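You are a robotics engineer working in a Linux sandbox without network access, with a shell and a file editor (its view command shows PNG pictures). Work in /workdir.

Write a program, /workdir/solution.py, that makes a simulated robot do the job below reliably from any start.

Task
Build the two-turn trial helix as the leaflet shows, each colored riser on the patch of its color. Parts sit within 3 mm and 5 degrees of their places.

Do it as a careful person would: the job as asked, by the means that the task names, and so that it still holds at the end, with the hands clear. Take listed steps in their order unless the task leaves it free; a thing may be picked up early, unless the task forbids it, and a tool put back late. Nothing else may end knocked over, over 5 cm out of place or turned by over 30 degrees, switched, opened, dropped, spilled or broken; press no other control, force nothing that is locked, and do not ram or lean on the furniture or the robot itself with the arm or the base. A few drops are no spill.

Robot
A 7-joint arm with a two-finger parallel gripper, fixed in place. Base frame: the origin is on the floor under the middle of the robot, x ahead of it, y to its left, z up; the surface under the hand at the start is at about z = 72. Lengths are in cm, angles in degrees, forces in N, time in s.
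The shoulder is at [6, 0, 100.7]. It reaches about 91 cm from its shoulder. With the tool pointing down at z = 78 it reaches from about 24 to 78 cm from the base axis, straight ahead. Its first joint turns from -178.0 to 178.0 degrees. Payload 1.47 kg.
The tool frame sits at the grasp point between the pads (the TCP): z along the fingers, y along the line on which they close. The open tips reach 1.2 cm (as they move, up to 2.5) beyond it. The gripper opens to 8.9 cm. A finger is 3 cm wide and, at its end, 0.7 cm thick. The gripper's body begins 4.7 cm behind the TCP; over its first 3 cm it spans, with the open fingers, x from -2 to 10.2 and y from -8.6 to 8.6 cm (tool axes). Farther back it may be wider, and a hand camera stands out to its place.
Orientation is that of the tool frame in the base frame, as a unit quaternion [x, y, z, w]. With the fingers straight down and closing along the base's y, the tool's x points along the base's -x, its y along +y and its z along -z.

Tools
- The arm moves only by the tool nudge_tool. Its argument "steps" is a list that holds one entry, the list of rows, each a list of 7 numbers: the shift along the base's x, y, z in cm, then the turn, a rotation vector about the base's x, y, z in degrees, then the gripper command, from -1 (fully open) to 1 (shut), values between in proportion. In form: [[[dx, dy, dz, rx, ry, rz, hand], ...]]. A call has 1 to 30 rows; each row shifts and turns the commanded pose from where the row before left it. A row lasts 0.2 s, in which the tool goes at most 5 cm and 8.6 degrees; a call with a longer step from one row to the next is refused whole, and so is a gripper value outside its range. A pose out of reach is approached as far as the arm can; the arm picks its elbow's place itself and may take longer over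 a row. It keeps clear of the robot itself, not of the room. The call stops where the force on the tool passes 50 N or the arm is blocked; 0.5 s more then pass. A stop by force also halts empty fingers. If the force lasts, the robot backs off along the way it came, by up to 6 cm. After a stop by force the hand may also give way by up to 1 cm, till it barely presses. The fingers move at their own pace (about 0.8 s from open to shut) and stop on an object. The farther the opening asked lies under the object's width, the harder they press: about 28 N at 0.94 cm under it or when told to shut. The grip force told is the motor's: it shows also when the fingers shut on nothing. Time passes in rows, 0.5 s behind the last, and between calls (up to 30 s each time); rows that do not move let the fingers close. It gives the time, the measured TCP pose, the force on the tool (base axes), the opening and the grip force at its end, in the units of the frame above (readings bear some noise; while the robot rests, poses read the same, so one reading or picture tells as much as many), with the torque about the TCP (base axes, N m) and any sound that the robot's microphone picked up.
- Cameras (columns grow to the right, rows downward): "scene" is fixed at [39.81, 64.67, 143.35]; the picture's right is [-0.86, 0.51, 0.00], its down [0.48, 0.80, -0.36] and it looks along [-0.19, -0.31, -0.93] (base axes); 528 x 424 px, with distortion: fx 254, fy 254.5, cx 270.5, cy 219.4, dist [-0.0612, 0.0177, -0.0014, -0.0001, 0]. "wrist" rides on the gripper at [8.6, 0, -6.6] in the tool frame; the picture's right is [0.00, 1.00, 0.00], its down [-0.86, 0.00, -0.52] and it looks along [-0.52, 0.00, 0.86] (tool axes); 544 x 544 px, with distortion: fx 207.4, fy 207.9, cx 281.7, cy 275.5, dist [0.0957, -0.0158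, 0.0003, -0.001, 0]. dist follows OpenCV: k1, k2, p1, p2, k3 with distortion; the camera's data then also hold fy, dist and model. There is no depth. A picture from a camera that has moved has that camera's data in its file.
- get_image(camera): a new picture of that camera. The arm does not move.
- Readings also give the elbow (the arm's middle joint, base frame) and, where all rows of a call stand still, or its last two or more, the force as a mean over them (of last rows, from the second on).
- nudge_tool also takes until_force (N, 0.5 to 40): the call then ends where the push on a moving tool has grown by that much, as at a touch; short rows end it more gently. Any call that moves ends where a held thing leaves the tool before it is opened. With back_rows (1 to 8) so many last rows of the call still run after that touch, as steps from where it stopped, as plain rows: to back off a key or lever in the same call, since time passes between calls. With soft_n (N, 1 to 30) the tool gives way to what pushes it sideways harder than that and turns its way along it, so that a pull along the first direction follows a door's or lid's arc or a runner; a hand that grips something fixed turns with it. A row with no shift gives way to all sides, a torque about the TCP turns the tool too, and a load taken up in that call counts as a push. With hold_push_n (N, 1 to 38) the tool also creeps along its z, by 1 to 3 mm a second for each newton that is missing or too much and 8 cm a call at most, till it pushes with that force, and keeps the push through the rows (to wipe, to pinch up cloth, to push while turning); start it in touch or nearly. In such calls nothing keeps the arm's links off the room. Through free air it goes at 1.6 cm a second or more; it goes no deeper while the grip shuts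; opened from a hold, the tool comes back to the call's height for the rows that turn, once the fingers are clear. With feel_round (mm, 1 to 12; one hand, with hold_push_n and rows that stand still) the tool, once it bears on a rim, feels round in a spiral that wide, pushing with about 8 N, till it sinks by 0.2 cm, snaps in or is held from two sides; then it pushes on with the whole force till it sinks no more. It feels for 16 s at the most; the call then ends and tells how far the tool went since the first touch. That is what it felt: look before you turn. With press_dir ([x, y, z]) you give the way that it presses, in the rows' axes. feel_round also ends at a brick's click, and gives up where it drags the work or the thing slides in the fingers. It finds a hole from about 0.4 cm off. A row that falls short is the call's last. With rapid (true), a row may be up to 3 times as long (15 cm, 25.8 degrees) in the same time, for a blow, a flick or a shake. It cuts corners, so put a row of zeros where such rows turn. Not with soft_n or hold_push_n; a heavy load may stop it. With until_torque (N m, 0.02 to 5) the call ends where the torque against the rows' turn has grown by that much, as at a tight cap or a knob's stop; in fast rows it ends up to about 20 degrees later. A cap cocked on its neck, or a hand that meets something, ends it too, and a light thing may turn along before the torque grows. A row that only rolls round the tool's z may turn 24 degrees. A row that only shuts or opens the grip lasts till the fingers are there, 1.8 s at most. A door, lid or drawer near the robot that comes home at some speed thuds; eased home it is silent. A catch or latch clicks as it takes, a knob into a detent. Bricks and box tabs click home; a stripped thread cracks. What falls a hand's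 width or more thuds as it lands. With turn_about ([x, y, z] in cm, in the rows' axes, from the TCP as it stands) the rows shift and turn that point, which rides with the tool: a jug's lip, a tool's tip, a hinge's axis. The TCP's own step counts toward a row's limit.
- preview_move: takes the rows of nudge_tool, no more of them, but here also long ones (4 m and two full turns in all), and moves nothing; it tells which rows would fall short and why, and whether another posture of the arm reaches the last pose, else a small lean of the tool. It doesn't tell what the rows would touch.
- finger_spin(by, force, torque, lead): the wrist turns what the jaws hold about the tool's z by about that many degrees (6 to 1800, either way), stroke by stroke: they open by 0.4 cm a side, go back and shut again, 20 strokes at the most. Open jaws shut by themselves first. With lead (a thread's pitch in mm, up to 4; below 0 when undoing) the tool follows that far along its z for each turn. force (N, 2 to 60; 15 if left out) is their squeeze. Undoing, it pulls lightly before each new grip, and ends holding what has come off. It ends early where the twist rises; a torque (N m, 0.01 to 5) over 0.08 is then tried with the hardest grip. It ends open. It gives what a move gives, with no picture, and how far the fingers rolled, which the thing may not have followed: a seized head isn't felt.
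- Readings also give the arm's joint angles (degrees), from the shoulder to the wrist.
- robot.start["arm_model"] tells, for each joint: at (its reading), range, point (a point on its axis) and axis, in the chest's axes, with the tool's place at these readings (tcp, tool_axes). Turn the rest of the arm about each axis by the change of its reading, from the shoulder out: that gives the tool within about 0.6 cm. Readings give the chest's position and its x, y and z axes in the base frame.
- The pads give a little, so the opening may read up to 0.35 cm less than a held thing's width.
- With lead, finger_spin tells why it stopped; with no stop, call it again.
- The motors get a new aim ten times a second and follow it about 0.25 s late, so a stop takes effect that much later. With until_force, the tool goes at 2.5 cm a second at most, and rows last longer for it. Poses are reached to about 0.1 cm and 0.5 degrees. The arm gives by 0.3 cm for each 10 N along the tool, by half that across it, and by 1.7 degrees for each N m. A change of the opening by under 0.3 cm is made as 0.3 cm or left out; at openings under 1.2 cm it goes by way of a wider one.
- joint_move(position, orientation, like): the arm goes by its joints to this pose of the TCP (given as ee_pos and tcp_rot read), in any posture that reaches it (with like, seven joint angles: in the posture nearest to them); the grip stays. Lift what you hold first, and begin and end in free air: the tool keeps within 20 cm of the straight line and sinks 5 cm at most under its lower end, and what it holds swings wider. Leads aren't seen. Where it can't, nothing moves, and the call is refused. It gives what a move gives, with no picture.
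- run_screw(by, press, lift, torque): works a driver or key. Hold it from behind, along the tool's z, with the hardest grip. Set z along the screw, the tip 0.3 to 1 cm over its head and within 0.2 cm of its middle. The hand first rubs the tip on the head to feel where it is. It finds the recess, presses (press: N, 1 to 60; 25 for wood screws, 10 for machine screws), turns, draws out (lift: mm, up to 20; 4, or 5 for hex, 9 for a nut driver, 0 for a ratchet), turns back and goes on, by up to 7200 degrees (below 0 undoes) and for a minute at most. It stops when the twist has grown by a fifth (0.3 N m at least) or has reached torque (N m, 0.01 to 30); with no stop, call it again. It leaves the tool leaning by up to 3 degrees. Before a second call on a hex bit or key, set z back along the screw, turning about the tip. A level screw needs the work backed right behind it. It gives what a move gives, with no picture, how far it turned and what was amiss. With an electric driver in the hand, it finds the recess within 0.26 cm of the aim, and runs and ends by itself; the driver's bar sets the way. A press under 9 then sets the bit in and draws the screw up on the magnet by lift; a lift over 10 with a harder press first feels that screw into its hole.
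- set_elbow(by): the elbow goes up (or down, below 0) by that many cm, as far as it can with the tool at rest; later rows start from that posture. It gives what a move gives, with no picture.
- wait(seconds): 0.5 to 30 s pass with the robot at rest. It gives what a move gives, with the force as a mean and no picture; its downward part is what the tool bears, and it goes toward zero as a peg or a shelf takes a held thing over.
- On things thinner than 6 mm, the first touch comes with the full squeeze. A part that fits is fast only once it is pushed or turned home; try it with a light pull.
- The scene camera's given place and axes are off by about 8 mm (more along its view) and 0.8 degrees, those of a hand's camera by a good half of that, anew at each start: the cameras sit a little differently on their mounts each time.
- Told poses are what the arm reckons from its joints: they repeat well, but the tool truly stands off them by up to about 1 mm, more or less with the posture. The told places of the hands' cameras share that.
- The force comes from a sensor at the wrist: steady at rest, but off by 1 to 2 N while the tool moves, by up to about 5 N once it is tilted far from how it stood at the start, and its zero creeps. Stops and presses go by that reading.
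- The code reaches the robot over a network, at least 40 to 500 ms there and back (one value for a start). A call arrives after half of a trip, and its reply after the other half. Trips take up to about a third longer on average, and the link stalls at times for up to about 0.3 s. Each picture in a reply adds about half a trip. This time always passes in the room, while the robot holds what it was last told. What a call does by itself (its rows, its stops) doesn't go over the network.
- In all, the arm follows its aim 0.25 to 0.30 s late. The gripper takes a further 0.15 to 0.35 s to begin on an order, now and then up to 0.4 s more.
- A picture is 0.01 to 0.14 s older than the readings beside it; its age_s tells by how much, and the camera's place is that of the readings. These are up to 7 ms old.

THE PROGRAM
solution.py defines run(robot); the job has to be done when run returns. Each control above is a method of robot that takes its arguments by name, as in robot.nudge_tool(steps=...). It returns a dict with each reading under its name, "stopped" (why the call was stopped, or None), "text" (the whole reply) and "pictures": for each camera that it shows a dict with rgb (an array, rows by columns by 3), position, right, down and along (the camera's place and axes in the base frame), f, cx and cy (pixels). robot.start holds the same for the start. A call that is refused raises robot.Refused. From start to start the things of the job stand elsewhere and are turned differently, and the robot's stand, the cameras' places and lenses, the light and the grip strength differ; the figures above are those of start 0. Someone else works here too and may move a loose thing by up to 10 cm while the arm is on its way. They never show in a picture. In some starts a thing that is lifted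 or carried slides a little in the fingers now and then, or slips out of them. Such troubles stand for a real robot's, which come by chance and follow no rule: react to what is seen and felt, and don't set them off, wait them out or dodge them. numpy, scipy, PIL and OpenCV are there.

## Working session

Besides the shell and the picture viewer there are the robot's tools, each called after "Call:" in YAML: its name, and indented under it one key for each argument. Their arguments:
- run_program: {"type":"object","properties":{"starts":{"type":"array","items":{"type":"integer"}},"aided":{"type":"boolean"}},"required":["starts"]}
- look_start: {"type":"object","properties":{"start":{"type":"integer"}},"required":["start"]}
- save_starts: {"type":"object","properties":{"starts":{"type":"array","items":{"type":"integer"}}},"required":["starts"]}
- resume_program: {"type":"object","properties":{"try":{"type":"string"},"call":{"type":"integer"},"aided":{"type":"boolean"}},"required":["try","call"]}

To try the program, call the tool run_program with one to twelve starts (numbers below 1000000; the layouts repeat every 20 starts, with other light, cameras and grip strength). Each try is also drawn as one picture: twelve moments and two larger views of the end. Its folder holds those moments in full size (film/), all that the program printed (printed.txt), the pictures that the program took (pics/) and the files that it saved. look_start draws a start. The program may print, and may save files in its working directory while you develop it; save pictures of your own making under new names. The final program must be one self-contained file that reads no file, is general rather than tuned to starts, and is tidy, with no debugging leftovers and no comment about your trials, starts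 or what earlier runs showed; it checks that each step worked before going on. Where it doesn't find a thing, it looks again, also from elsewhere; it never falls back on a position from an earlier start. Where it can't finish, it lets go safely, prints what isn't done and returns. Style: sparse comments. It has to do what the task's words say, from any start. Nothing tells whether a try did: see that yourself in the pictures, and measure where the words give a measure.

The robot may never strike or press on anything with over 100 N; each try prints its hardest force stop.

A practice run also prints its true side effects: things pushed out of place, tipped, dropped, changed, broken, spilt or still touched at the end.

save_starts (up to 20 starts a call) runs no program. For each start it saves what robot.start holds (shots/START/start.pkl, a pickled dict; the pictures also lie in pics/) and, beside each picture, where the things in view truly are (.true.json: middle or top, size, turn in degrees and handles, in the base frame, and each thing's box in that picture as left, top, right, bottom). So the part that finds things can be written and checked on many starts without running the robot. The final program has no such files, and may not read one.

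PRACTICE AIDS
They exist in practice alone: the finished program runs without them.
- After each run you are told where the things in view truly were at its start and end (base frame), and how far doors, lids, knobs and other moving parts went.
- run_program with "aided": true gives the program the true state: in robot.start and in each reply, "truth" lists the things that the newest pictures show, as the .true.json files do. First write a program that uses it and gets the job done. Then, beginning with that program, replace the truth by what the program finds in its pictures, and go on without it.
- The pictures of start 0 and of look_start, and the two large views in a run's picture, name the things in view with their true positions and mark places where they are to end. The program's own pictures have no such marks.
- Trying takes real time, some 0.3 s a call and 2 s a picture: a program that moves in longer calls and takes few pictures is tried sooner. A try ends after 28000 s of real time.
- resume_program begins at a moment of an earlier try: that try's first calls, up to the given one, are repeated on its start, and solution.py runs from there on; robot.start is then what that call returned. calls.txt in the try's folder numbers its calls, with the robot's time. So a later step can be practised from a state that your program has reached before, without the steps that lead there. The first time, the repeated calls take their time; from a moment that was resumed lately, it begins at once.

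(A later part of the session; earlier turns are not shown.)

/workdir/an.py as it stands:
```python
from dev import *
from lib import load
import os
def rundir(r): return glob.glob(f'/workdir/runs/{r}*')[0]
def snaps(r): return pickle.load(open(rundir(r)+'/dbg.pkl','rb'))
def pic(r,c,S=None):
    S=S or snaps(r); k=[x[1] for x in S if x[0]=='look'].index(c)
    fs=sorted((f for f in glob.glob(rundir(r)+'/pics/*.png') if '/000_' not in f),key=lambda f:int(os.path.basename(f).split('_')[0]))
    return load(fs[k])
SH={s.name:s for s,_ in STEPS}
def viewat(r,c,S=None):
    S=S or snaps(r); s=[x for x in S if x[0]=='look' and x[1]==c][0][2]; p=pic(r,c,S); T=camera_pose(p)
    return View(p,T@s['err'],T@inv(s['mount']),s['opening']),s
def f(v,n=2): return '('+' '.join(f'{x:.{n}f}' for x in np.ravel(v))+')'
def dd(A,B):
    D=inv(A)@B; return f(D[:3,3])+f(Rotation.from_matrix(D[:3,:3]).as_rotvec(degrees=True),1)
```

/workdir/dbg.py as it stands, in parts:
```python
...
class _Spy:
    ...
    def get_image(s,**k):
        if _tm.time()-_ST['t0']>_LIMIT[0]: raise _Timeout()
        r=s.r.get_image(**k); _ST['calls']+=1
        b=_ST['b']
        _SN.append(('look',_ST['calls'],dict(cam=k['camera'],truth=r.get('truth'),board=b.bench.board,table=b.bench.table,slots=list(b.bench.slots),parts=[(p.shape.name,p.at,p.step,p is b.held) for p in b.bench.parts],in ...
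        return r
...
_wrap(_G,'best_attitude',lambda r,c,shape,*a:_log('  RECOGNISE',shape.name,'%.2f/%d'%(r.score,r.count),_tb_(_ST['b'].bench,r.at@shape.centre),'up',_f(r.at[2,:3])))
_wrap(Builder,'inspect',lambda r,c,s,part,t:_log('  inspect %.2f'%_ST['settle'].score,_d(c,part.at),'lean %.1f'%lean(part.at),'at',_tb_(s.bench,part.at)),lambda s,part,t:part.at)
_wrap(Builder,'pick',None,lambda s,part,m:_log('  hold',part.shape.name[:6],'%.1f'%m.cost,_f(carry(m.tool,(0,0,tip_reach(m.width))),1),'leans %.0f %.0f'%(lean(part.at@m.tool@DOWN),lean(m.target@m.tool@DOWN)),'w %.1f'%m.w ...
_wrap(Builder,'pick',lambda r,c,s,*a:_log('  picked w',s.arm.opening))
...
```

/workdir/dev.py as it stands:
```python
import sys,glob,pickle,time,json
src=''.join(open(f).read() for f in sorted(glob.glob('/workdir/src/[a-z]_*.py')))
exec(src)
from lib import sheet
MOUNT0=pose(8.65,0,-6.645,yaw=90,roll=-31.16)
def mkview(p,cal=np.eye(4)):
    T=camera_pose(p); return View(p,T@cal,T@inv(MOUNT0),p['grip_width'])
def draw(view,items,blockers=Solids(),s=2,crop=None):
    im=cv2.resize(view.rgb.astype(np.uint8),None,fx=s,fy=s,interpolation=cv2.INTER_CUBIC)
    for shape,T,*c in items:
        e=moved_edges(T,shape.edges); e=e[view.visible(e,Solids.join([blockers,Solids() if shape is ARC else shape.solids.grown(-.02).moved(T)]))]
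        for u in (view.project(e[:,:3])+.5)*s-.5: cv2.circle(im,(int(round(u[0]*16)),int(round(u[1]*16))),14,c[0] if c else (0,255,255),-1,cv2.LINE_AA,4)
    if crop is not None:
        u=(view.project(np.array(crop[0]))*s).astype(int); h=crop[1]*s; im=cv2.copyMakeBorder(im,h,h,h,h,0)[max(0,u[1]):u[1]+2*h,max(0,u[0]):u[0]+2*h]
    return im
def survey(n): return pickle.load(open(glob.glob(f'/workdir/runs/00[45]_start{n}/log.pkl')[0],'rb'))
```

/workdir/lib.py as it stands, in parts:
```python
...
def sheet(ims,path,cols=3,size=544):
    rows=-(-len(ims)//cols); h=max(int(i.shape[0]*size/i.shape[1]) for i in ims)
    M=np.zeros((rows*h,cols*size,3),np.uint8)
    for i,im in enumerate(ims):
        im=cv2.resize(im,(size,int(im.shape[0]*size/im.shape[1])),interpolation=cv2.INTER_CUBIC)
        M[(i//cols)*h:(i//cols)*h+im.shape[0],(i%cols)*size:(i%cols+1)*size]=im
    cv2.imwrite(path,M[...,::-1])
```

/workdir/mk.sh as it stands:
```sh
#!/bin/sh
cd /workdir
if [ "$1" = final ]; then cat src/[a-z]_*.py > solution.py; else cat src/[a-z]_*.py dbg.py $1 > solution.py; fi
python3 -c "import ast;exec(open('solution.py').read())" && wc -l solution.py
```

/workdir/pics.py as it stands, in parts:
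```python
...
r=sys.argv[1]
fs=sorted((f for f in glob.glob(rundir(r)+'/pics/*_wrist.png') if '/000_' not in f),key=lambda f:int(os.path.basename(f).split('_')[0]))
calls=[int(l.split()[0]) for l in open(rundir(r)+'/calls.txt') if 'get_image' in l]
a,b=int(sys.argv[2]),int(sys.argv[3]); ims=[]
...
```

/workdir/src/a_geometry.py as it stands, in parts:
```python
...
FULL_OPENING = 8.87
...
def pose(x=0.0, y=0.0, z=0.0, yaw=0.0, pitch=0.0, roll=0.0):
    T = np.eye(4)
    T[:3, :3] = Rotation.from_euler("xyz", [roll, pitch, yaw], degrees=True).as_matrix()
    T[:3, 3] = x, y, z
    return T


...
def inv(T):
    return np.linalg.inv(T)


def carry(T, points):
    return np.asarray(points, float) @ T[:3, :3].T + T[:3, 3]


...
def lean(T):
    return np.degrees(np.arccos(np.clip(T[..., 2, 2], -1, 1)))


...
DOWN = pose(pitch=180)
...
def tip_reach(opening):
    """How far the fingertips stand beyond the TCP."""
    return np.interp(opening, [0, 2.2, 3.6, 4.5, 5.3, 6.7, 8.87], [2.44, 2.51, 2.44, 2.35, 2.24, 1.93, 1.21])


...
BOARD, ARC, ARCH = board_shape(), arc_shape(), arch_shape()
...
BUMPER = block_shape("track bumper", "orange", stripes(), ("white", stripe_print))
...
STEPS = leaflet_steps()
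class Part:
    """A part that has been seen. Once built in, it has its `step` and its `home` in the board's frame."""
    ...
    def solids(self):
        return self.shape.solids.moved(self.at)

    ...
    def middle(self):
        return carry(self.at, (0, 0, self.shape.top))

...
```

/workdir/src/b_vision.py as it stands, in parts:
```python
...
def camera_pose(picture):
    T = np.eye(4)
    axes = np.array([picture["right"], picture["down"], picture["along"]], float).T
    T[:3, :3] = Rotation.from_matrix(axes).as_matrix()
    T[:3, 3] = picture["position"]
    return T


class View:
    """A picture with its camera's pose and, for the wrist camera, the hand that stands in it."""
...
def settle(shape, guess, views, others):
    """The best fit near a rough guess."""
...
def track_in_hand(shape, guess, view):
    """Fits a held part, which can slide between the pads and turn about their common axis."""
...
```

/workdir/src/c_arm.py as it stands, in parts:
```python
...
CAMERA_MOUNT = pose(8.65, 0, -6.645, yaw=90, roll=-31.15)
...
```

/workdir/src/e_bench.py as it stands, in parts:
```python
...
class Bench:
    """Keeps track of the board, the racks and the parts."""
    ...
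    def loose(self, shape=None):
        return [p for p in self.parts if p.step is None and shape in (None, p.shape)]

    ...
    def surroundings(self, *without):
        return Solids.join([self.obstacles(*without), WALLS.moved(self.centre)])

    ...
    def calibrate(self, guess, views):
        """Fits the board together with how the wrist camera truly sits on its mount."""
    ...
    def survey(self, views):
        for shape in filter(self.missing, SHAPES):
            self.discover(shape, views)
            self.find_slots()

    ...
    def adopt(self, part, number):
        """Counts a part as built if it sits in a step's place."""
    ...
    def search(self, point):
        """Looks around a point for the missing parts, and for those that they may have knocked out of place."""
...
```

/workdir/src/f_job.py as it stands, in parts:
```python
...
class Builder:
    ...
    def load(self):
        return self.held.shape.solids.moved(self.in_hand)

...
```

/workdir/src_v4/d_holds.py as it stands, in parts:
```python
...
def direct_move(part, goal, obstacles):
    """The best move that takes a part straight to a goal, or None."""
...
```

View /workdir/v/b.png

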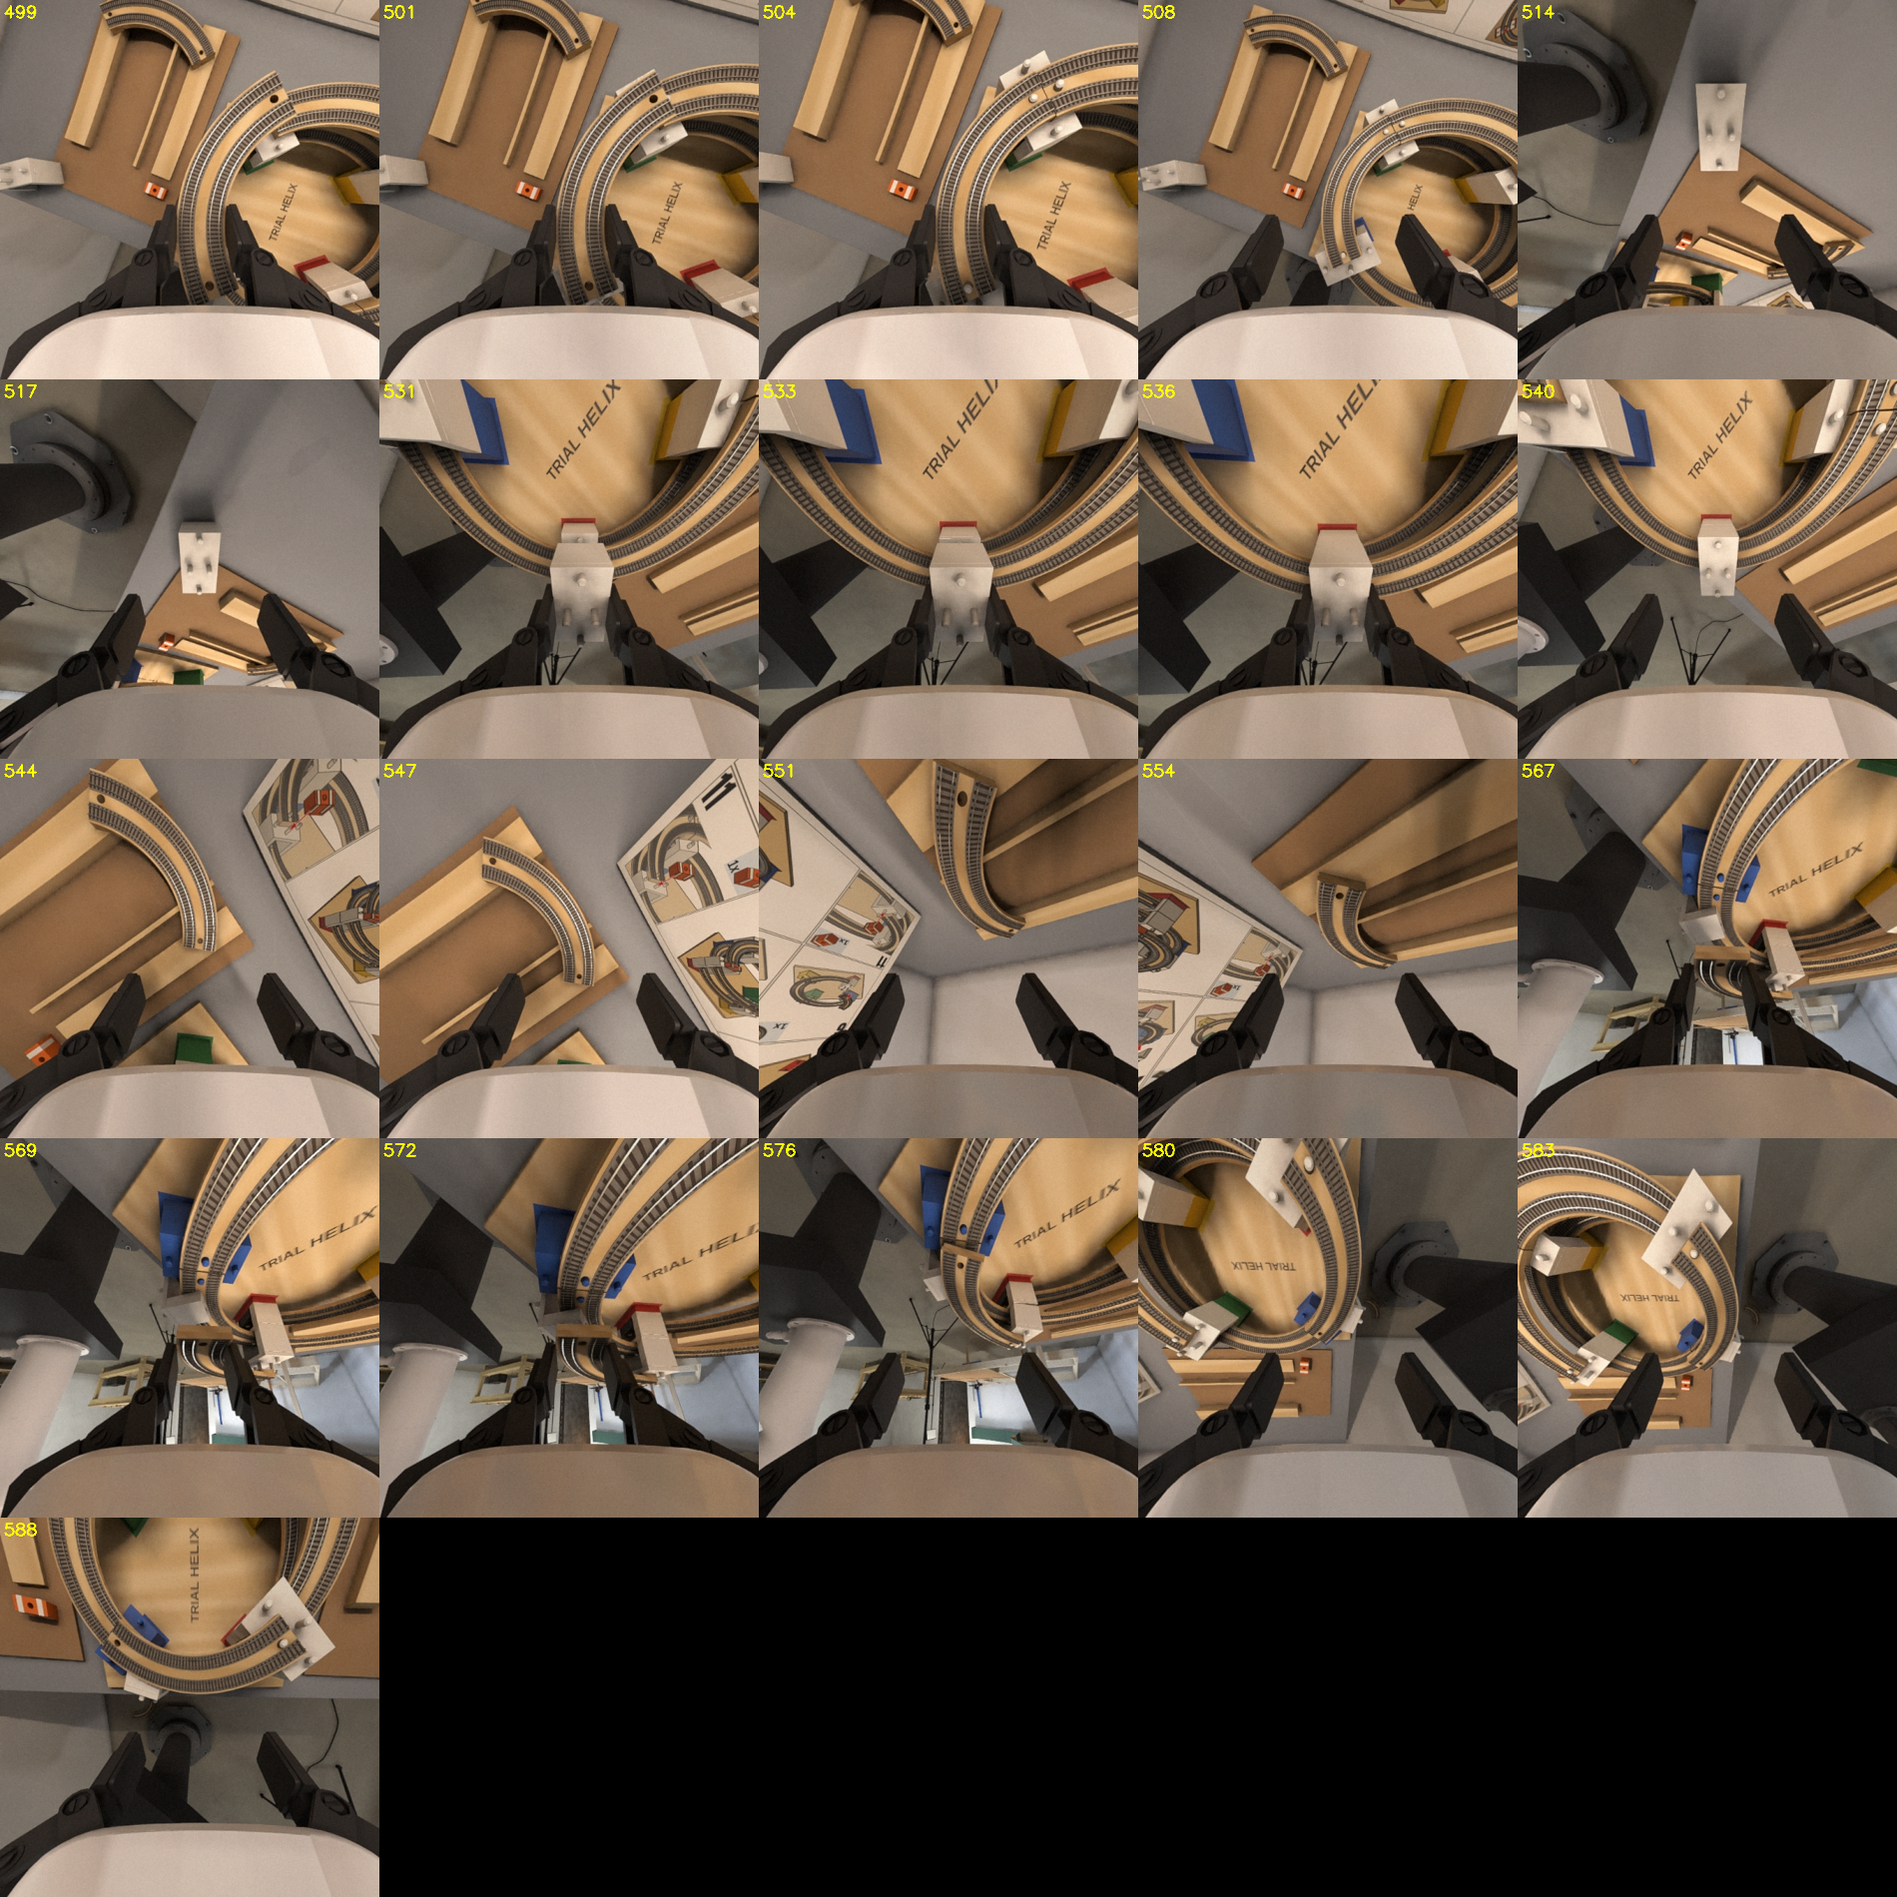

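```bash
cd /workdir && export OMP_NUM_THREADS=1 OPENBLAS_NUM_THREADS=1 && sed -n 540,576p runs/025_start249/calls.txt | tr '\n' ';'; cat > t_a.py <<'E'
from an import *
class A: pass
r='025_start249'
fs=sorted((f for f in glob.glob(rundir(r)+'/pics/*_wrist.png') if '/000_' not in f),key=lambda f:int(os.path.basename(f).split('_')[0]))
calls=[int(l.split()[0]) for l in open(rundir(r)+'/calls.txt') if 'get_image' in l]
def view(i,op=FULL_OPENING): p=load(fs[i]); T=camera_pose(p); return View(p,T,T@inv(CAMERA_MOUNT),op)
arm=A(); arm.mount_error=np.eye(4); b=Bench(arm); vs=[view(i) for i in range(14)]
b.calibrate(pose(48,33.5,72.9,272),vs[:4])
for v in vs[4:]: v.camera=v.camera@arm.mount_error
b.calibrate(b.board,vs); b.survey(vs); err=arm.mount_error
def cv(c,op=FULL_OPENING): v=view(calls.index(c),op); v.camera=v.camera@err; return v
arcs=b.loose(ARC); print([f(carry(inv(b.table),p.middle),1) for p in arcs])
part=min(arcs,key=lambda p:np.linalg.norm(p.middle[:2]-(41.8,68.5)))
bumper=b.loose(BUMPER)[0]
b.parts=[part,bumper]
for n,(s,h) in enumerate(STEPS[:17]):
    p=Part(s,b.board@h); b.parts.append(p); b.adopt(p,n)
goal=b.board@STEPS[17][1]
def show(tag):
    m=direct_move(part,goal,b.surroundings(part)); print(tag,f(part.at[:3,3]),'lean %.1f'%lean(part.at),m and ('%.1f'%m.cost,f(carry(m.tool,(0,0,tip_reach(m.width)))),'leans %.0f %.0f'%(lean(part.at@m.tool@DOWN),lean(m.target@m.tool@DOWN)))); return m
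show('survey')
s=settle(ARC,part.at,[cv(544),cv(547)],b.solids(part)); part.at=s.at; show('insp1 %.2f'%s.score)
s=settle(ARC,part.at,[cv(551),cv(554)],b.solids(part)); part.at=s.at; m=show('insp2 %.2f'%s.score)
for c in (544,547,551,554,567,569,572,576): v=cv(c); print(c,f(v.tool[:3,3],1),'lean %.0f'%lean(v.tool@DOWN),'in goal frame',f(carry(inv(goal),v.tool[:3,3]),1))
for c in (567,569,572):
    v=cv(c,4.0); s=track_in_hand(ARC,v.tool@inv(m.tool),v); print(c,'%.2f/%d'%(s.score,s.count),dd(v.tool@inv(m.tool),s.at),'vs goal',dd(goal,s.at))
pickle.dump(dict(board=b.board,table=b.table,slots=b.slots,err=err,parts=[(p.shape.name,p.at,p.step,False) for p in b.parts]),open('st249.pkl','wb'))
E
python3 t_a.py
```

```text
540 837.0 s get_image;541 842.9 s nudge_tool;542 843.8 s joint_move;543 845.2 s nudge_tool;544 845.4 s get_image;545 846.5 s nudge_tool;546 847.8 s nudge_tool;547 847.9 s get_image;548 850.8 s nudge_tool;549 857.5 s nudge_tool;550 858.7 s nudge_tool;551 858.8 s get_image;552 860.2 s nudge_tool;553 861.4 s nudge_tool;554 861.5 s get_image;555 863.8 s nudge_tool;556 864.8 s nudge_tool;557 867.5 s nudge_tool;558 868.9 s nudge_tool;559 870.0 s nudge_tool;560 871.6 s nudge_tool;561 872.6 s nudge_tool;562 873.9 s joint_move;563 880.6 s nudge_tool;564 882.4 s nudge_tool;565 883.9 s joint_move;566 884.9 s nudge_tool;567 885.0 s get_image;568 887.7 s nudge_tool;569 887.8 s get_image;570 889.8 s nudge_tool;571 894.4 s nudge_tool;572 894.5 s get_image;573 896.1 s nudge_tool;574 897.5 s nudge_tool;575 899.2 s nudge_tool;576 899.3 s get_image;['(13.0 -32.0 2.7)', '(6.9 -31.5 2.7)', '(10.5 29.2 2.7)', '(16.6 28.9 2.8)', '(19.0 -32.4 2.8)', '(4.4 29.4 2.7)', '(22.7 28.6 2.8)', '(0.8 -31.1 2.8)']
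survey (42.95 69.62 73.31) lean 0.1 ('10.5', '(-1.73 -6.17 0.88)', 'leans 24 24')
insp1 0.78 (42.93 69.62 73.25) lean 0.6 ('11.2', '(-1.17 -5.15 1.13)', 'leans 32 32')
insp2 0.79 (42.88 69.62 73.28) lean 0.6 ('10.7', '(-1.73 -6.17 0.88)', 'leans 24 24')
544 (46.8 58.5 81.4) lean 24 in goal frame (-29.3 -18.1 -0.7)
547 (46.2 63.0 82.3) lean 24 in goal frame (-32.1 -21.7 0.2)
551 (45.0 68.0 86.0) lean 32 in goal frame (-34.9 -26.0 4.0)
554 (46.0 63.9 82.3) lean 32 in goal frame (-32.6 -22.4 0.3)
567 (36.4 31.3 89.0) lean 24 in goal frame (-2.4 -7.0 7.0)
569 (36.1 31.6 87.3) lean 31 in goal frame (-2.4 -7.4 5.3)
572 (36.1 31.6 85.2) lean 33 in goal frame (-2.4 -7.4 3.1)
576 (36.0 31.6 91.3) lean 33 in goal frame (-2.3 -7.5 9.2)
567 0.69/83 (-0.37 0.02 -1.19)(-6.5 4.2 1.4) vs goal (-0.45 -0.02 2.71)(-6.4 4.1 1.3)
569 0.65/83 (-0.35 -0.01 -1.28)(-6.9 4.8 1.0) vs goal (-0.02 -0.06 1.85)(-0.6 0.9 -0.2)
572 0.67/84 (-0.50 -0.00 -0.82)(-4.2 3.2 1.8) vs goal (-0.12 -0.07 0.32)(3.1 -1.4 0.1)
```

```bash
cd /workdir && export OMP_NUM_THREADS=1 OPENBLAS_NUM_THREADS=1 && cat > t_droop.py <<'E'
import glob,re,os
rows=[]
for d in sorted(glob.glob('runs/01[569]_*/dbg.txt')+glob.glob('runs/02[0-9]_*/dbg.txt')+glob.glob('runs/03[0-9]_*/dbg.txt')):
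    L=open(d).read().split('\n')
    for i,l in enumerate(L):
        m=re.search(r'hold roadbe ([\d.]+) \((\S+) (\S+) (\S+)\) leans (\d+) (\d+)(.*)',l)
        if m:
            nxt=[x for x in L[i+1:i+8] if 'in hand' in x or '!!!' in x or 'DROP' in x or '===' in x][:1]
            rows.append((abs(float(m[3])),os.path.basename(os.path.dirname(d)),m[1],m[2],m[3],m[4],m[5],m[6],'PARK' if 'PARK' in l else '',nxt[0][13:] if nxt else ''))
rows.sort(reverse=True)
print(len(rows))
for r in rows[:50]: print(*r[1:])
E
python3 t_droop.py
```

```text
480
022_start96 18.6 -2.8 7.7 1.2 0 7 PARK === step 5 roadbed arc
023_start96 14.7 -2.2 6.9 1.1 1 7 PARK === step 17 roadbed arc
019_start56 13.0 -2.0 -6.5 0.7 15 16 PARK === step 17 roadbed arc
022_start89 10.8 -1.7 -6.2 0.9 24 24    in hand 0.86/180 (0.17 -0.03 -0.13)(-0.3 0.9 -2.1)
022_start83 6.2 -1.3 5.4 1.4 14 16    in hand 0.88/110 (0.05 -0.03 0.09)(0.4 0.0 -0.4)
016_start33 10.0 -1.6 -5.4 -0.0 17 28    in hand 0.88/98 (0.03 0.03 -0.18)(0.5 -0.5 -0.5)
023_start96 12.6 -1.2 -5.3 0.9 24 24    in hand 0.72/180 (0.03 -0.06 -0.04)(-0.6 -0.5 0.0)
019_start49 11.2 -1.2 -5.2 1.1 32 32    in hand 0.77/77 (0.03 0.02 0.14)(0.3 -0.7 0.3)
015_start29 11.6 -1.2 -5.2 1.1 32 32    in hand 0.74/91 (0.02 0.08 0.08)(0.6 -0.8 0.6)
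022_start81 5.8 -1.2 5.1 1.3 7 8    in hand 0.91/148 (0.07 0.11 -0.11)(0.0 -0.1 0.6)
019_start53 8.7 -1.1 -4.9 0.6 26 33    in hand 0.88/104 (0.05 -0.07 0.23)(0.6 -0.6 -0.4)
022_start93 8.1 -1.1 -4.7 0.3 26 33    in hand 0.72/99 (0.02 0.04 -0.02)(-0.0 -0.2 -0.4)
016_start33 9.2 -0.9 -3.6 -0.2 20 28  !!! pick the fingers met something at the roadbed arc
016_start33 8.4 -0.9 -3.6 -0.2 20 28  !!! pick the fingers met something at the roadbed arc
023_start96 11.0 -0.3 3.1 1.1 27 28    in hand 0.64/118 (0.27 -0.01 0.08)(-0.2 0.3 3.2)
022_start89 10.0 -0.4 3.1 1.5 33 33    in hand 0.91/178 (0.08 -0.00 -0.03)(0.5 0.8 1.2)
022_start82 3.9 -0.5 3.1 0.8 14 0    in hand 0.83/174 (0.06 0.04 -0.02)(-0.3 -0.3 -0.2)
019_start56 9.8 -0.4 3.1 1.5 32 33    in hand 0.75/177 (0.12 0.02 0.06)(0.6 0.6 1.7)
019_start49 10.4 -0.4 3.1 1.5 32 33    in hand 0.81/177 (0.13 -0.02 0.08)(0.2 0.1 1.5)
015_start36 9.8 -0.4 3.1 1.5 32 33    in hand 0.76/178 (0.08 0.03 -0.06)(0.4 -0.0 1.3)
015_start29 10.4 -0.4 3.1 1.5 32 33    in hand 0.81/177 (0.06 -0.04 -0.04)(0.5 0.2 0.5)
021_start57 4.8 -0.3 2.9 0.6 16 17    in hand 0.69/174 (0.10 -0.01 0.05)(0.2 -0.3 -0.2)
019_start47 4.8 -0.3 2.9 0.6 16 17    in hand 0.70/176 (0.06 -0.03 -0.04)(0.8 -0.7 -0.4)
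015_start30 5.6 -0.3 2.9 0.6 17 17    in hand 0.85/124 (0.07 0.05 -0.05)(0.2 0.1 0.2)
022_start86 4.0 -0.4 2.8 0.6 16 16    in hand 0.82/124 (0.11 0.08 0.09)(0.0 -0.6 0.1)
022_start83 3.1 -0.4 2.8 0.6 16 16    in hand 0.86/172 (0.02 0.01 -0.10)(-0.1 -0.2 -0.3)
021_start48 3.0 -0.4 2.8 0.6 15 16    in hand 0.69/170 (0.10 -0.02 -0.02)(0.5 -0.5 -0.4)
021_start46 3.6 -0.4 2.8 0.6 16 16    in hand 0.87/174 (0.08 -0.04 -0.07)(0.1 0.1 -0.5)
019_start44 4.0 -0.4 2.8 0.6 16 16    in hand 0.81/123 (0.09 -0.02 0.01)(-0.1 0.1 -0.4)
016_start51 4.2 -0.4 2.8 0.6 16 16    in hand 0.83/175 (0.01 -0.04 -0.19)(-1.9 0.3 -0.4)
016_start32 3.1 -0.4 2.8 0.6 16 16    in hand 0.83/174 (0.11 -0.02 0.03)(0.2 -1.1 -0.3)
015_start27 4.2 -0.4 2.8 0.6 16 16    in hand 0.87/121 (0.08 -0.08 -0.11)(-3.4 -0.2 -0.3)
015_start24 3.9 -0.4 2.8 0.6 16 16    in hand 0.90/172 (0.07 0.01 -0.04)(-0.1 0.1 -0.3)
015_start23 3.2 -0.4 2.8 0.6 16 16    in hand 0.72/121 (0.13 -0.01 0.08)(0.1 -1.1 0.1)
022_start84 4.5 -0.4 2.7 0.6 24 24    in hand 0.70/106 (0.07 0.03 0.07)(-0.2 -0.9 -0.6)
021_start67 4.5 -0.4 2.7 0.6 24 24    in hand 0.76/107 (0.05 0.01 -0.01)(-0.3 0.1 -0.5)
021_start64 4.3 -0.4 2.7 0.6 24 24    in hand 0.69/113 (0.04 -0.06 -0.00)(-0.3 -0.4 -0.5)
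019_start71 4.3 -0.4 2.7 0.6 24 24    in hand 0.76/102 (0.07 -0.01 0.04)(-0.3 -0.1 -0.6)
016_start37 4.2 -0.4 2.7 0.6 24 24    in hand 0.91/173 (0.04 0.03 -0.08)(0.3 0.0 -0.3)
019_start50 6.1 -0.3 2.6 0.7 31 32    in hand 0.80/142 (0.08 0.04 0.04)(-0.1 -0.3 -0.4)
022_start90 6.3 -0.3 2.5 0.9 31 32    in hand 0.81/174 (0.08 0.03 0.04)(0.2 -1.2 -0.7)
016_start33 6.0 -0.6 -2.4 -0.2 13 21  !!! pick the fingers met something at the roadbed arc
016_start33 5.6 -0.6 -2.4 -0.2 13 21  !!! pick the fingers met something at the roadbed arc
023_start96 2.6 -0.2 2.1 0.5 2 0    in hand 0.72/172 (0.05 -0.03 0.13)(0.4 -1.0 -0.1)
022_start86 6.2 -0.2 -2.0 0.5 49 8    in hand 0.80/173 (0.06 0.01 -0.01)(0.1 -0.3 -0.2)
022_start92 2.9 -0.2 1.8 0.5 16 16    in hand 0.84/173 (0.05 -0.02 -0.05)(-0.0 -0.2 0.6)
022_start88 3.0 -0.2 1.8 0.5 16 16    in hand 0.82/133 (0.09 -0.03 -0.03)(0.1 -0.6 0.9)
021_start58 2.6 -0.2 1.8 0.5 16 16    in hand 0.88/174 (0.01 0.02 0.06)(-0.0 -0.0 0.0)
019_start52 2.7 -0.2 1.8 0.5 16 16    in hand 0.86/172 (0.06 -0.19 0.00)(-2.3 -0.4 0.2)
019_start43 3.1 -0.2 1.8 0.5 16 16    in hand 0.82/134 (0.08 0.02 -0.04)(0.0 0.2 0.3)
```

```bash
cd /workdir && cat > solution.py <<'E'
import pickle
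def run(robot):
    s={k:v for k,v in robot.start.items() if k not in ('pictures','arm_model')}
    print({k:s[k] for k in ('time','ee_pos','tcp_rot','ft_force','wrist_torque','grip_width','finger_force','joint angles','stopped') if k in s}); print(s.get('text','')[-300:])
    robot.get_image(camera='wrist'); robot.get_image(camera='scene')
E
```

```text
(no output)
```

Call:
resume_program:
  try: "025_start249"
  call: 562

```text
start 249: the program ran to its end; ended at 874 s after 2 calls; force stops 0; side effects: helix arc6 is still touched; picture: runs/026_start249/film.png
truly, at the start (base frame, cm): helix baseboard middle [48.0, 33.5, 72.8], turned 47.0 degrees; red riser middle [40.1, 25.1, 74.3], turned 137.0 degrees; yellow riser middle [56.3, 25.6, 74.8], turned 47.0 degrees; green riser middle [39.3, 41.7, 75.4], turned 47.0 degrees; blue riser middle [55.9, 41.8, 75.9], turned 137.0 degrees; arch riser middle [10.7, 56.7, 75.2], turned -13.0 degrees; arch riser middle [19.9, 46.4, 75.2], turned -117.0 degrees; arch riser middle [58.1, 12.3, 75.5], turned 42.0 degrees; arch riser middle [62.4, 6.9, 75.5], turned -120.0 degrees; arch riser middle [69.6, -0.2, 75.5], turned 42.0 degrees; roadbed arc middle [28.6, 55.9, 74.2], turned -46.0 degrees; roadbed arc middle [70.0, 11.6, 74.2], turned -48.0 degrees; roadbed arc middle [33.0, 60.1, 74.2], turned -46.0 degrees; roadbed arc middle [74.5, 15.8, 74.2], turned -48.0 degrees; roadbed arc middle [37.4, 64.3, 74.2], turned -46.0 degrees; roadbed arc middle [79.0, 19.9, 74.2], turned -48.0 degrees
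truly, at the end (base frame, cm): helix baseboard middle [48.0, 33.5, 72.8], turned 47.0 degrees; red riser middle [48.4, 21.5, 74.3], turned -88.0 degrees; green riser middle [47.7, 45.5, 75.4], turned 91.0 degrees; blue riser middle [36.1, 33.2, 75.9], turned -179.0 degrees; arch riser middle [48.4, 21.6, 81.6], turned -88.0 degrees; arch riser middle [36.1, 33.2, 80.5], turned -178.0 degrees; arch riser middle [47.6, 45.6, 79.4], turned 91.0 degrees; arch riser middle [48.4, 21.6, 77.2], turned 92.0 degrees; roadbed arc middle [55.7, 26.3, 75.3], turned -134.0 degrees; roadbed arc middle [40.8, 25.9, 78.6], turned 137.0 degrees; roadbed arc middle [40.4, 40.8, 77.5], turned 47.0 degrees; roadbed arc middle [55.7, 26.3, 79.7], turned -134.0 degrees; roadbed arc middle [55.2, 41.1, 80.8], turned -43.0 degrees; roadbed arc middle [41.8, 68.5, 84.1], turned -47.0 degrees; roadbed arc middle [40.4, 40.8, 81.9], turned 47.0 degrees; track bumper middle [30.0, 45.4, 73.4], turned -46.0 degrees
{'time': 873.9, 'ee_pos': [46.0, 62.94, 86.39], 'tcp_rot': [0.746, -0.634, -0.161, -0.126], 'ft_force': [0.0, 0.1, -1.3], 'wrist_torque': [0.0, 0.05, 0.02], 'grip_width': 4.16, 'finger_force': 28.1, 'joint angles': [50.7, 51.6, 4.5, 63.4, 18.2, 50.5, 123.9], 'stopped': None}
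, -0.161, -0.126]
ft_force: [0.0, 0.1, -1.3]
wrist_torque: [0.0, 0.05, 0.02]
grip_width: 4.16
finger_force: 28.1
joint angles: [50.7, 51.6, 4.5, 63.4, 18.2, 50.5, 123.9]
elbow: [22.31, 20.49, 114.78]
chest position: [-0.01, -0.0, 100.7]
chest axes: [[1.0, 0.0, 0.0], [0.0, 1.0, 0.0], [0.0, 0.0, 1.0]]
```

Call:
resume_program:
  try: "025_start249"
  call: 563

```text
start 249: the program ran to its end; ended at 881 s after 2 calls; force stops 0; side effects: helix arc6 is still touched; picture: runs/027_start249/film.png
truly, at the start (base frame, cm): helix baseboard middle [48.0, 33.5, 72.8], turned 47.0 degrees; red riser middle [40.1, 25.1, 74.3], turned 137.0 degrees; yellow riser middle [56.3, 25.6, 74.8], turned 47.0 degrees; green riser middle [39.3, 41.7, 75.4], turned 47.0 degrees; blue riser middle [55.9, 41.8, 75.9], turned 137.0 degrees; arch riser middle [10.7, 56.7, 75.2], turned -13.0 degrees; arch riser middle [19.9, 46.4, 75.2], turned -117.0 degrees; arch riser middle [58.1, 12.3, 75.5], turned 42.0 degrees; arch riser middle [62.4, 6.9, 75.5], turned -120.0 degrees; arch riser middle [69.6, -0.2, 75.5], turned 42.0 degrees; roadbed arc middle [28.6, 55.9, 74.2], turned -46.0 degrees; roadbed arc middle [70.0, 11.6, 74.2], turned -48.0 degrees; roadbed arc middle [33.0, 60.1, 74.2], turned -46.0 degrees; roadbed arc middle [74.5, 15.8, 74.2], turned -48.0 degrees; roadbed arc middle [37.4, 64.3, 74.2], turned -46.0 degrees; roadbed arc middle [79.0, 19.9, 74.2], turned -48.0 degrees
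truly, at the end (base frame, cm): helix baseboard middle [48.0, 33.5, 72.8], turned 47.0 degrees; red riser middle [48.4, 21.5, 74.3], turned -88.0 degrees; yellow riser middle [60.0, 33.8, 74.8], turned 2.0 degrees; green riser middle [47.7, 45.5, 75.4], turned 91.0 degrees; blue riser middle [36.1, 33.2, 75.9], turned -179.0 degrees; arch riser middle [48.4, 21.6, 81.6], turned -88.0 degrees; arch riser middle [36.1, 33.2, 80.5], turned -178.0 degrees; arch riser middle [47.6, 45.6, 79.4], turned 91.0 degrees; arch riser middle [60.0, 33.8, 78.3], turned -178.0 degrees; arch riser middle [48.4, 21.6, 77.2], turned 92.0 degrees; roadbed arc middle [55.7, 26.3, 75.3], turned -134.0 degrees; roadbed arc middle [40.8, 25.9, 78.6], turned 137.0 degrees; roadbed arc middle [55.2, 41.1, 76.4], turned -44.0 degrees; roadbed arc middle [40.4, 40.8, 77.5], turned 47.0 degrees; roadbed arc middle [55.7, 26.3, 79.7], turned -134.0 degrees; roadbed arc middle [55.2, 41.1, 80.8], turned -43.0 degrees
{'time': 880.6, 'ee_pos': [37.04, 33.66, 89.02], 'tcp_rot': [0.708, 0.683, -0.099, 0.149], 'ft_force': [0.5, 0.1, -0.6], 'wrist_torque': [-0.02, 0.12, 0.01], 'grip_width': 4.16, 'finger_force': 28.1, 'joint angles': [36.3, 14.2, 19.5, 112.1, -20.2, 70.8, -22.7], 'stopped': None}
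02, 0.12, 0.01]
grip_width: 4.16
finger_force: 28.1
joint angles: [36.3, 14.2, 19.5, 112.1, -20.2, 70.8, -22.7]
elbow: [14.61, 8.49, 127.88]
joints allow a turn about the tool's z of: [200.0, -180.0]
chest position: [-0.01, -0.0, 100.7]
chest axes: [[1.0, 0.0, 0.0], [0.0, 1.0, 0.0], [0.0, 0.0, 1.0]]
```

Call:
resume_program:
  try: "025_start249"
  call: 564

```text
start 249: the program ran to its end; ended at 883 s after 2 calls; force stops 0; side effects: helix arc6 is still touched; picture: runs/028_start249/film.png
truly, at the start (base frame, cm): helix baseboard middle [48.0, 33.5, 72.8], turned 47.0 degrees; red riser middle [40.1, 25.1, 74.3], turned 137.0 degrees; yellow riser middle [56.3, 25.6, 74.8], turned 47.0 degrees; green riser middle [39.3, 41.7, 75.4], turned 47.0 degrees; blue riser middle [55.9, 41.8, 75.9], turned 137.0 degrees; arch riser middle [10.7, 56.7, 75.2], turned -13.0 degrees; arch riser middle [19.9, 46.4, 75.2], turned -117.0 degrees; arch riser middle [58.1, 12.3, 75.5], turned 42.0 degrees; arch riser middle [62.4, 6.9, 75.5], turned -120.0 degrees; arch riser middle [69.6, -0.2, 75.5], turned 42.0 degrees; roadbed arc middle [28.6, 55.9, 74.2], turned -46.0 degrees; roadbed arc middle [70.0, 11.6, 74.2], turned -48.0 degrees; roadbed arc middle [33.0, 60.1, 74.2], turned -46.0 degrees; roadbed arc middle [74.5, 15.8, 74.2], turned -48.0 degrees; roadbed arc middle [37.4, 64.3, 74.2], turned -46.0 degrees; roadbed arc middle [79.0, 19.9, 74.2], turned -48.0 degrees
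truly, at the end (base frame, cm): helix baseboard middle [48.0, 33.5, 72.8], turned 47.0 degrees; red riser middle [48.4, 21.5, 74.3], turned -88.0 degrees; yellow riser middle [60.0, 33.8, 74.8], turned 2.0 degrees; green riser middle [47.7, 45.5, 75.4], turned 91.0 degrees; blue riser middle [36.1, 33.2, 75.9], turned -179.0 degrees; arch riser middle [48.4, 21.6, 81.6], turned -88.0 degrees; arch riser middle [36.1, 33.2, 80.5], turned -178.0 degrees; arch riser middle [47.6, 45.6, 79.4], turned 91.0 degrees; arch riser middle [60.0, 33.8, 78.3], turned -178.0 degrees; arch riser middle [48.4, 21.6, 77.2], turned 92.0 degrees; roadbed arc middle [55.7, 26.3, 75.3], turned -134.0 degrees; roadbed arc middle [40.8, 25.9, 78.6], turned 137.0 degrees; roadbed arc middle [55.2, 41.1, 76.4], turned -44.0 degrees; roadbed arc middle [40.4, 40.8, 77.5], turned 47.0 degrees; roadbed arc middle [55.7, 26.3, 79.7], turned -134.0 degrees; roadbed arc middle [55.2, 41.1, 80.8], turned -43.0 degrees
{'time': 882.4, 'ee_pos': [36.37, 31.28, 89.12], 'tcp_rot': [0.618, 0.758, -0.136, 0.159], 'ft_force': [-0.1, 0.0, -0.6], 'wrist_torque': [0.0, 0.03, 0.04], 'grip_width': 4.16, 'finger_force': 28.1, 'joint angles': [35.2, 12.1, 20.5, 115.1, -21.9, 72.7, -35.6], 'stopped': None}
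.0, 0.03, 0.04]
grip_width: 4.16
finger_force: 28.1
joint angles: [35.2, 12.1, 20.5, 115.1, -21.9, 72.7, -35.6]
elbow: [13.91, 7.79, 128.28]
joints allow a turn about the tool's z of: [210.0, -140.0]
chest position: [-0.01, -0.0, 100.7]
chest axes: [[1.0, 0.0, 0.0], [0.0, 1.0, 0.0], [0.0, 0.0, 1.0]]
```

Call:
resume_program:
  try: "025_start249"
  call: 565

```text
start 249: the program ran to its end; ended at 884 s after 2 calls; force stops 0; side effects: helix arc6 is still touched; picture: runs/029_start249/film.png
truly, at the start (base frame, cm): helix baseboard middle [48.0, 33.5, 72.8], turned 47.0 degrees; red riser middle [40.1, 25.1, 74.3], turned 137.0 degrees; yellow riser middle [56.3, 25.6, 74.8], turned 47.0 degrees; green riser middle [39.3, 41.7, 75.4], turned 47.0 degrees; blue riser middle [55.9, 41.8, 75.9], turned 137.0 degrees; arch riser middle [10.7, 56.7, 75.2], turned -13.0 degrees; arch riser middle [19.9, 46.4, 75.2], turned -117.0 degrees; arch riser middle [58.1, 12.3, 75.5], turned 42.0 degrees; arch riser middle [62.4, 6.9, 75.5], turned -120.0 degrees; arch riser middle [69.6, -0.2, 75.5], turned 42.0 degrees; roadbed arc middle [28.6, 55.9, 74.2], turned -46.0 degrees; roadbed arc middle [70.0, 11.6, 74.2], turned -48.0 degrees; roadbed arc middle [33.0, 60.1, 74.2], turned -46.0 degrees; roadbed arc middle [74.5, 15.8, 74.2], turned -48.0 degrees; roadbed arc middle [37.4, 64.3, 74.2], turned -46.0 degrees; roadbed arc middle [79.0, 19.9, 74.2], turned -48.0 degrees
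truly, at the end (base frame, cm): helix baseboard middle [48.0, 33.5, 72.8], turned 47.0 degrees; red riser middle [48.4, 21.5, 74.3], turned -88.0 degrees; yellow riser middle [60.0, 33.8, 74.8], turned 2.0 degrees; green riser middle [47.7, 45.5, 75.4], turned 91.0 degrees; blue riser middle [36.1, 33.2, 75.9], turned -179.0 degrees; arch riser middle [48.4, 21.6, 81.6], turned -88.0 degrees; arch riser middle [36.1, 33.2, 80.5], turned -178.0 degrees; arch riser middle [47.6, 45.6, 79.4], turned 91.0 degrees; arch riser middle [60.0, 33.8, 78.3], turned -178.0 degrees; arch riser middle [48.4, 21.6, 77.2], turned 92.0 degrees; roadbed arc middle [55.7, 26.3, 75.3], turned -134.0 degrees; roadbed arc middle [40.8, 25.9, 78.6], turned 137.0 degrees; roadbed arc middle [55.2, 41.1, 76.4], turned -44.0 degrees; roadbed arc middle [40.4, 40.8, 77.5], turned 47.0 degrees; roadbed arc middle [55.7, 26.3, 79.7], turned -134.0 degrees; roadbed arc middle [55.2, 41.1, 80.8], turned -43.0 degrees
{'time': 883.9, 'ee_pos': [36.33, 31.32, 89.12], 'tcp_rot': [0.617, 0.757, -0.136, 0.163], 'ft_force': [0.7, 0.4, -0.7], 'wrist_torque': [-0.08, 0.13, -0.01], 'grip_width': 4.16, 'finger_force': 28.1, 'joint angles': [61.0, 11.5, -6.7, 115.4, -17.2, 71.3, -39.3], 'stopped': None}
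.136, 0.163]
ft_force: [0.7, 0.4, -0.7]
wrist_torque: [-0.08, 0.13, -0.01]
grip_width: 4.16
finger_force: 28.1
joint angles: [61.0, 11.5, -6.7, 115.4, -17.2, 71.3, -39.3]
elbow: [11.81, 9.29, 128.38]
chest position: [-0.01, -0.0, 100.7]
chest axes: [[1.0, 0.0, 0.0], [0.0, 1.0, 0.0], [0.0, 0.0, 1.0]]
```

```bash
cd /workdir && export OMP_NUM_THREADS=1 && python3 - <<'E'
from an import *
ims=[]
for r in ('026','027','028','029'):
    for k in ('wrist','scene'):
        fs=sorted(glob.glob(f'runs/{r}_start249/pics/*_{k}.png'))
        im=load(fs[-1])['rgb']
        if k=='scene': im=np.ascontiguousarray(im[110:290,190:370])
        im=cv2.resize(im,(544,544),interpolation=cv2.INTER_CUBIC); cv2.putText(im,r,(5,25),0,.8,(255,255,0),2); ims.append(im)
sheet(ims[0::2]+ims[1::2],'v/b.png',4,480)
E
```

```text
(no output)
```

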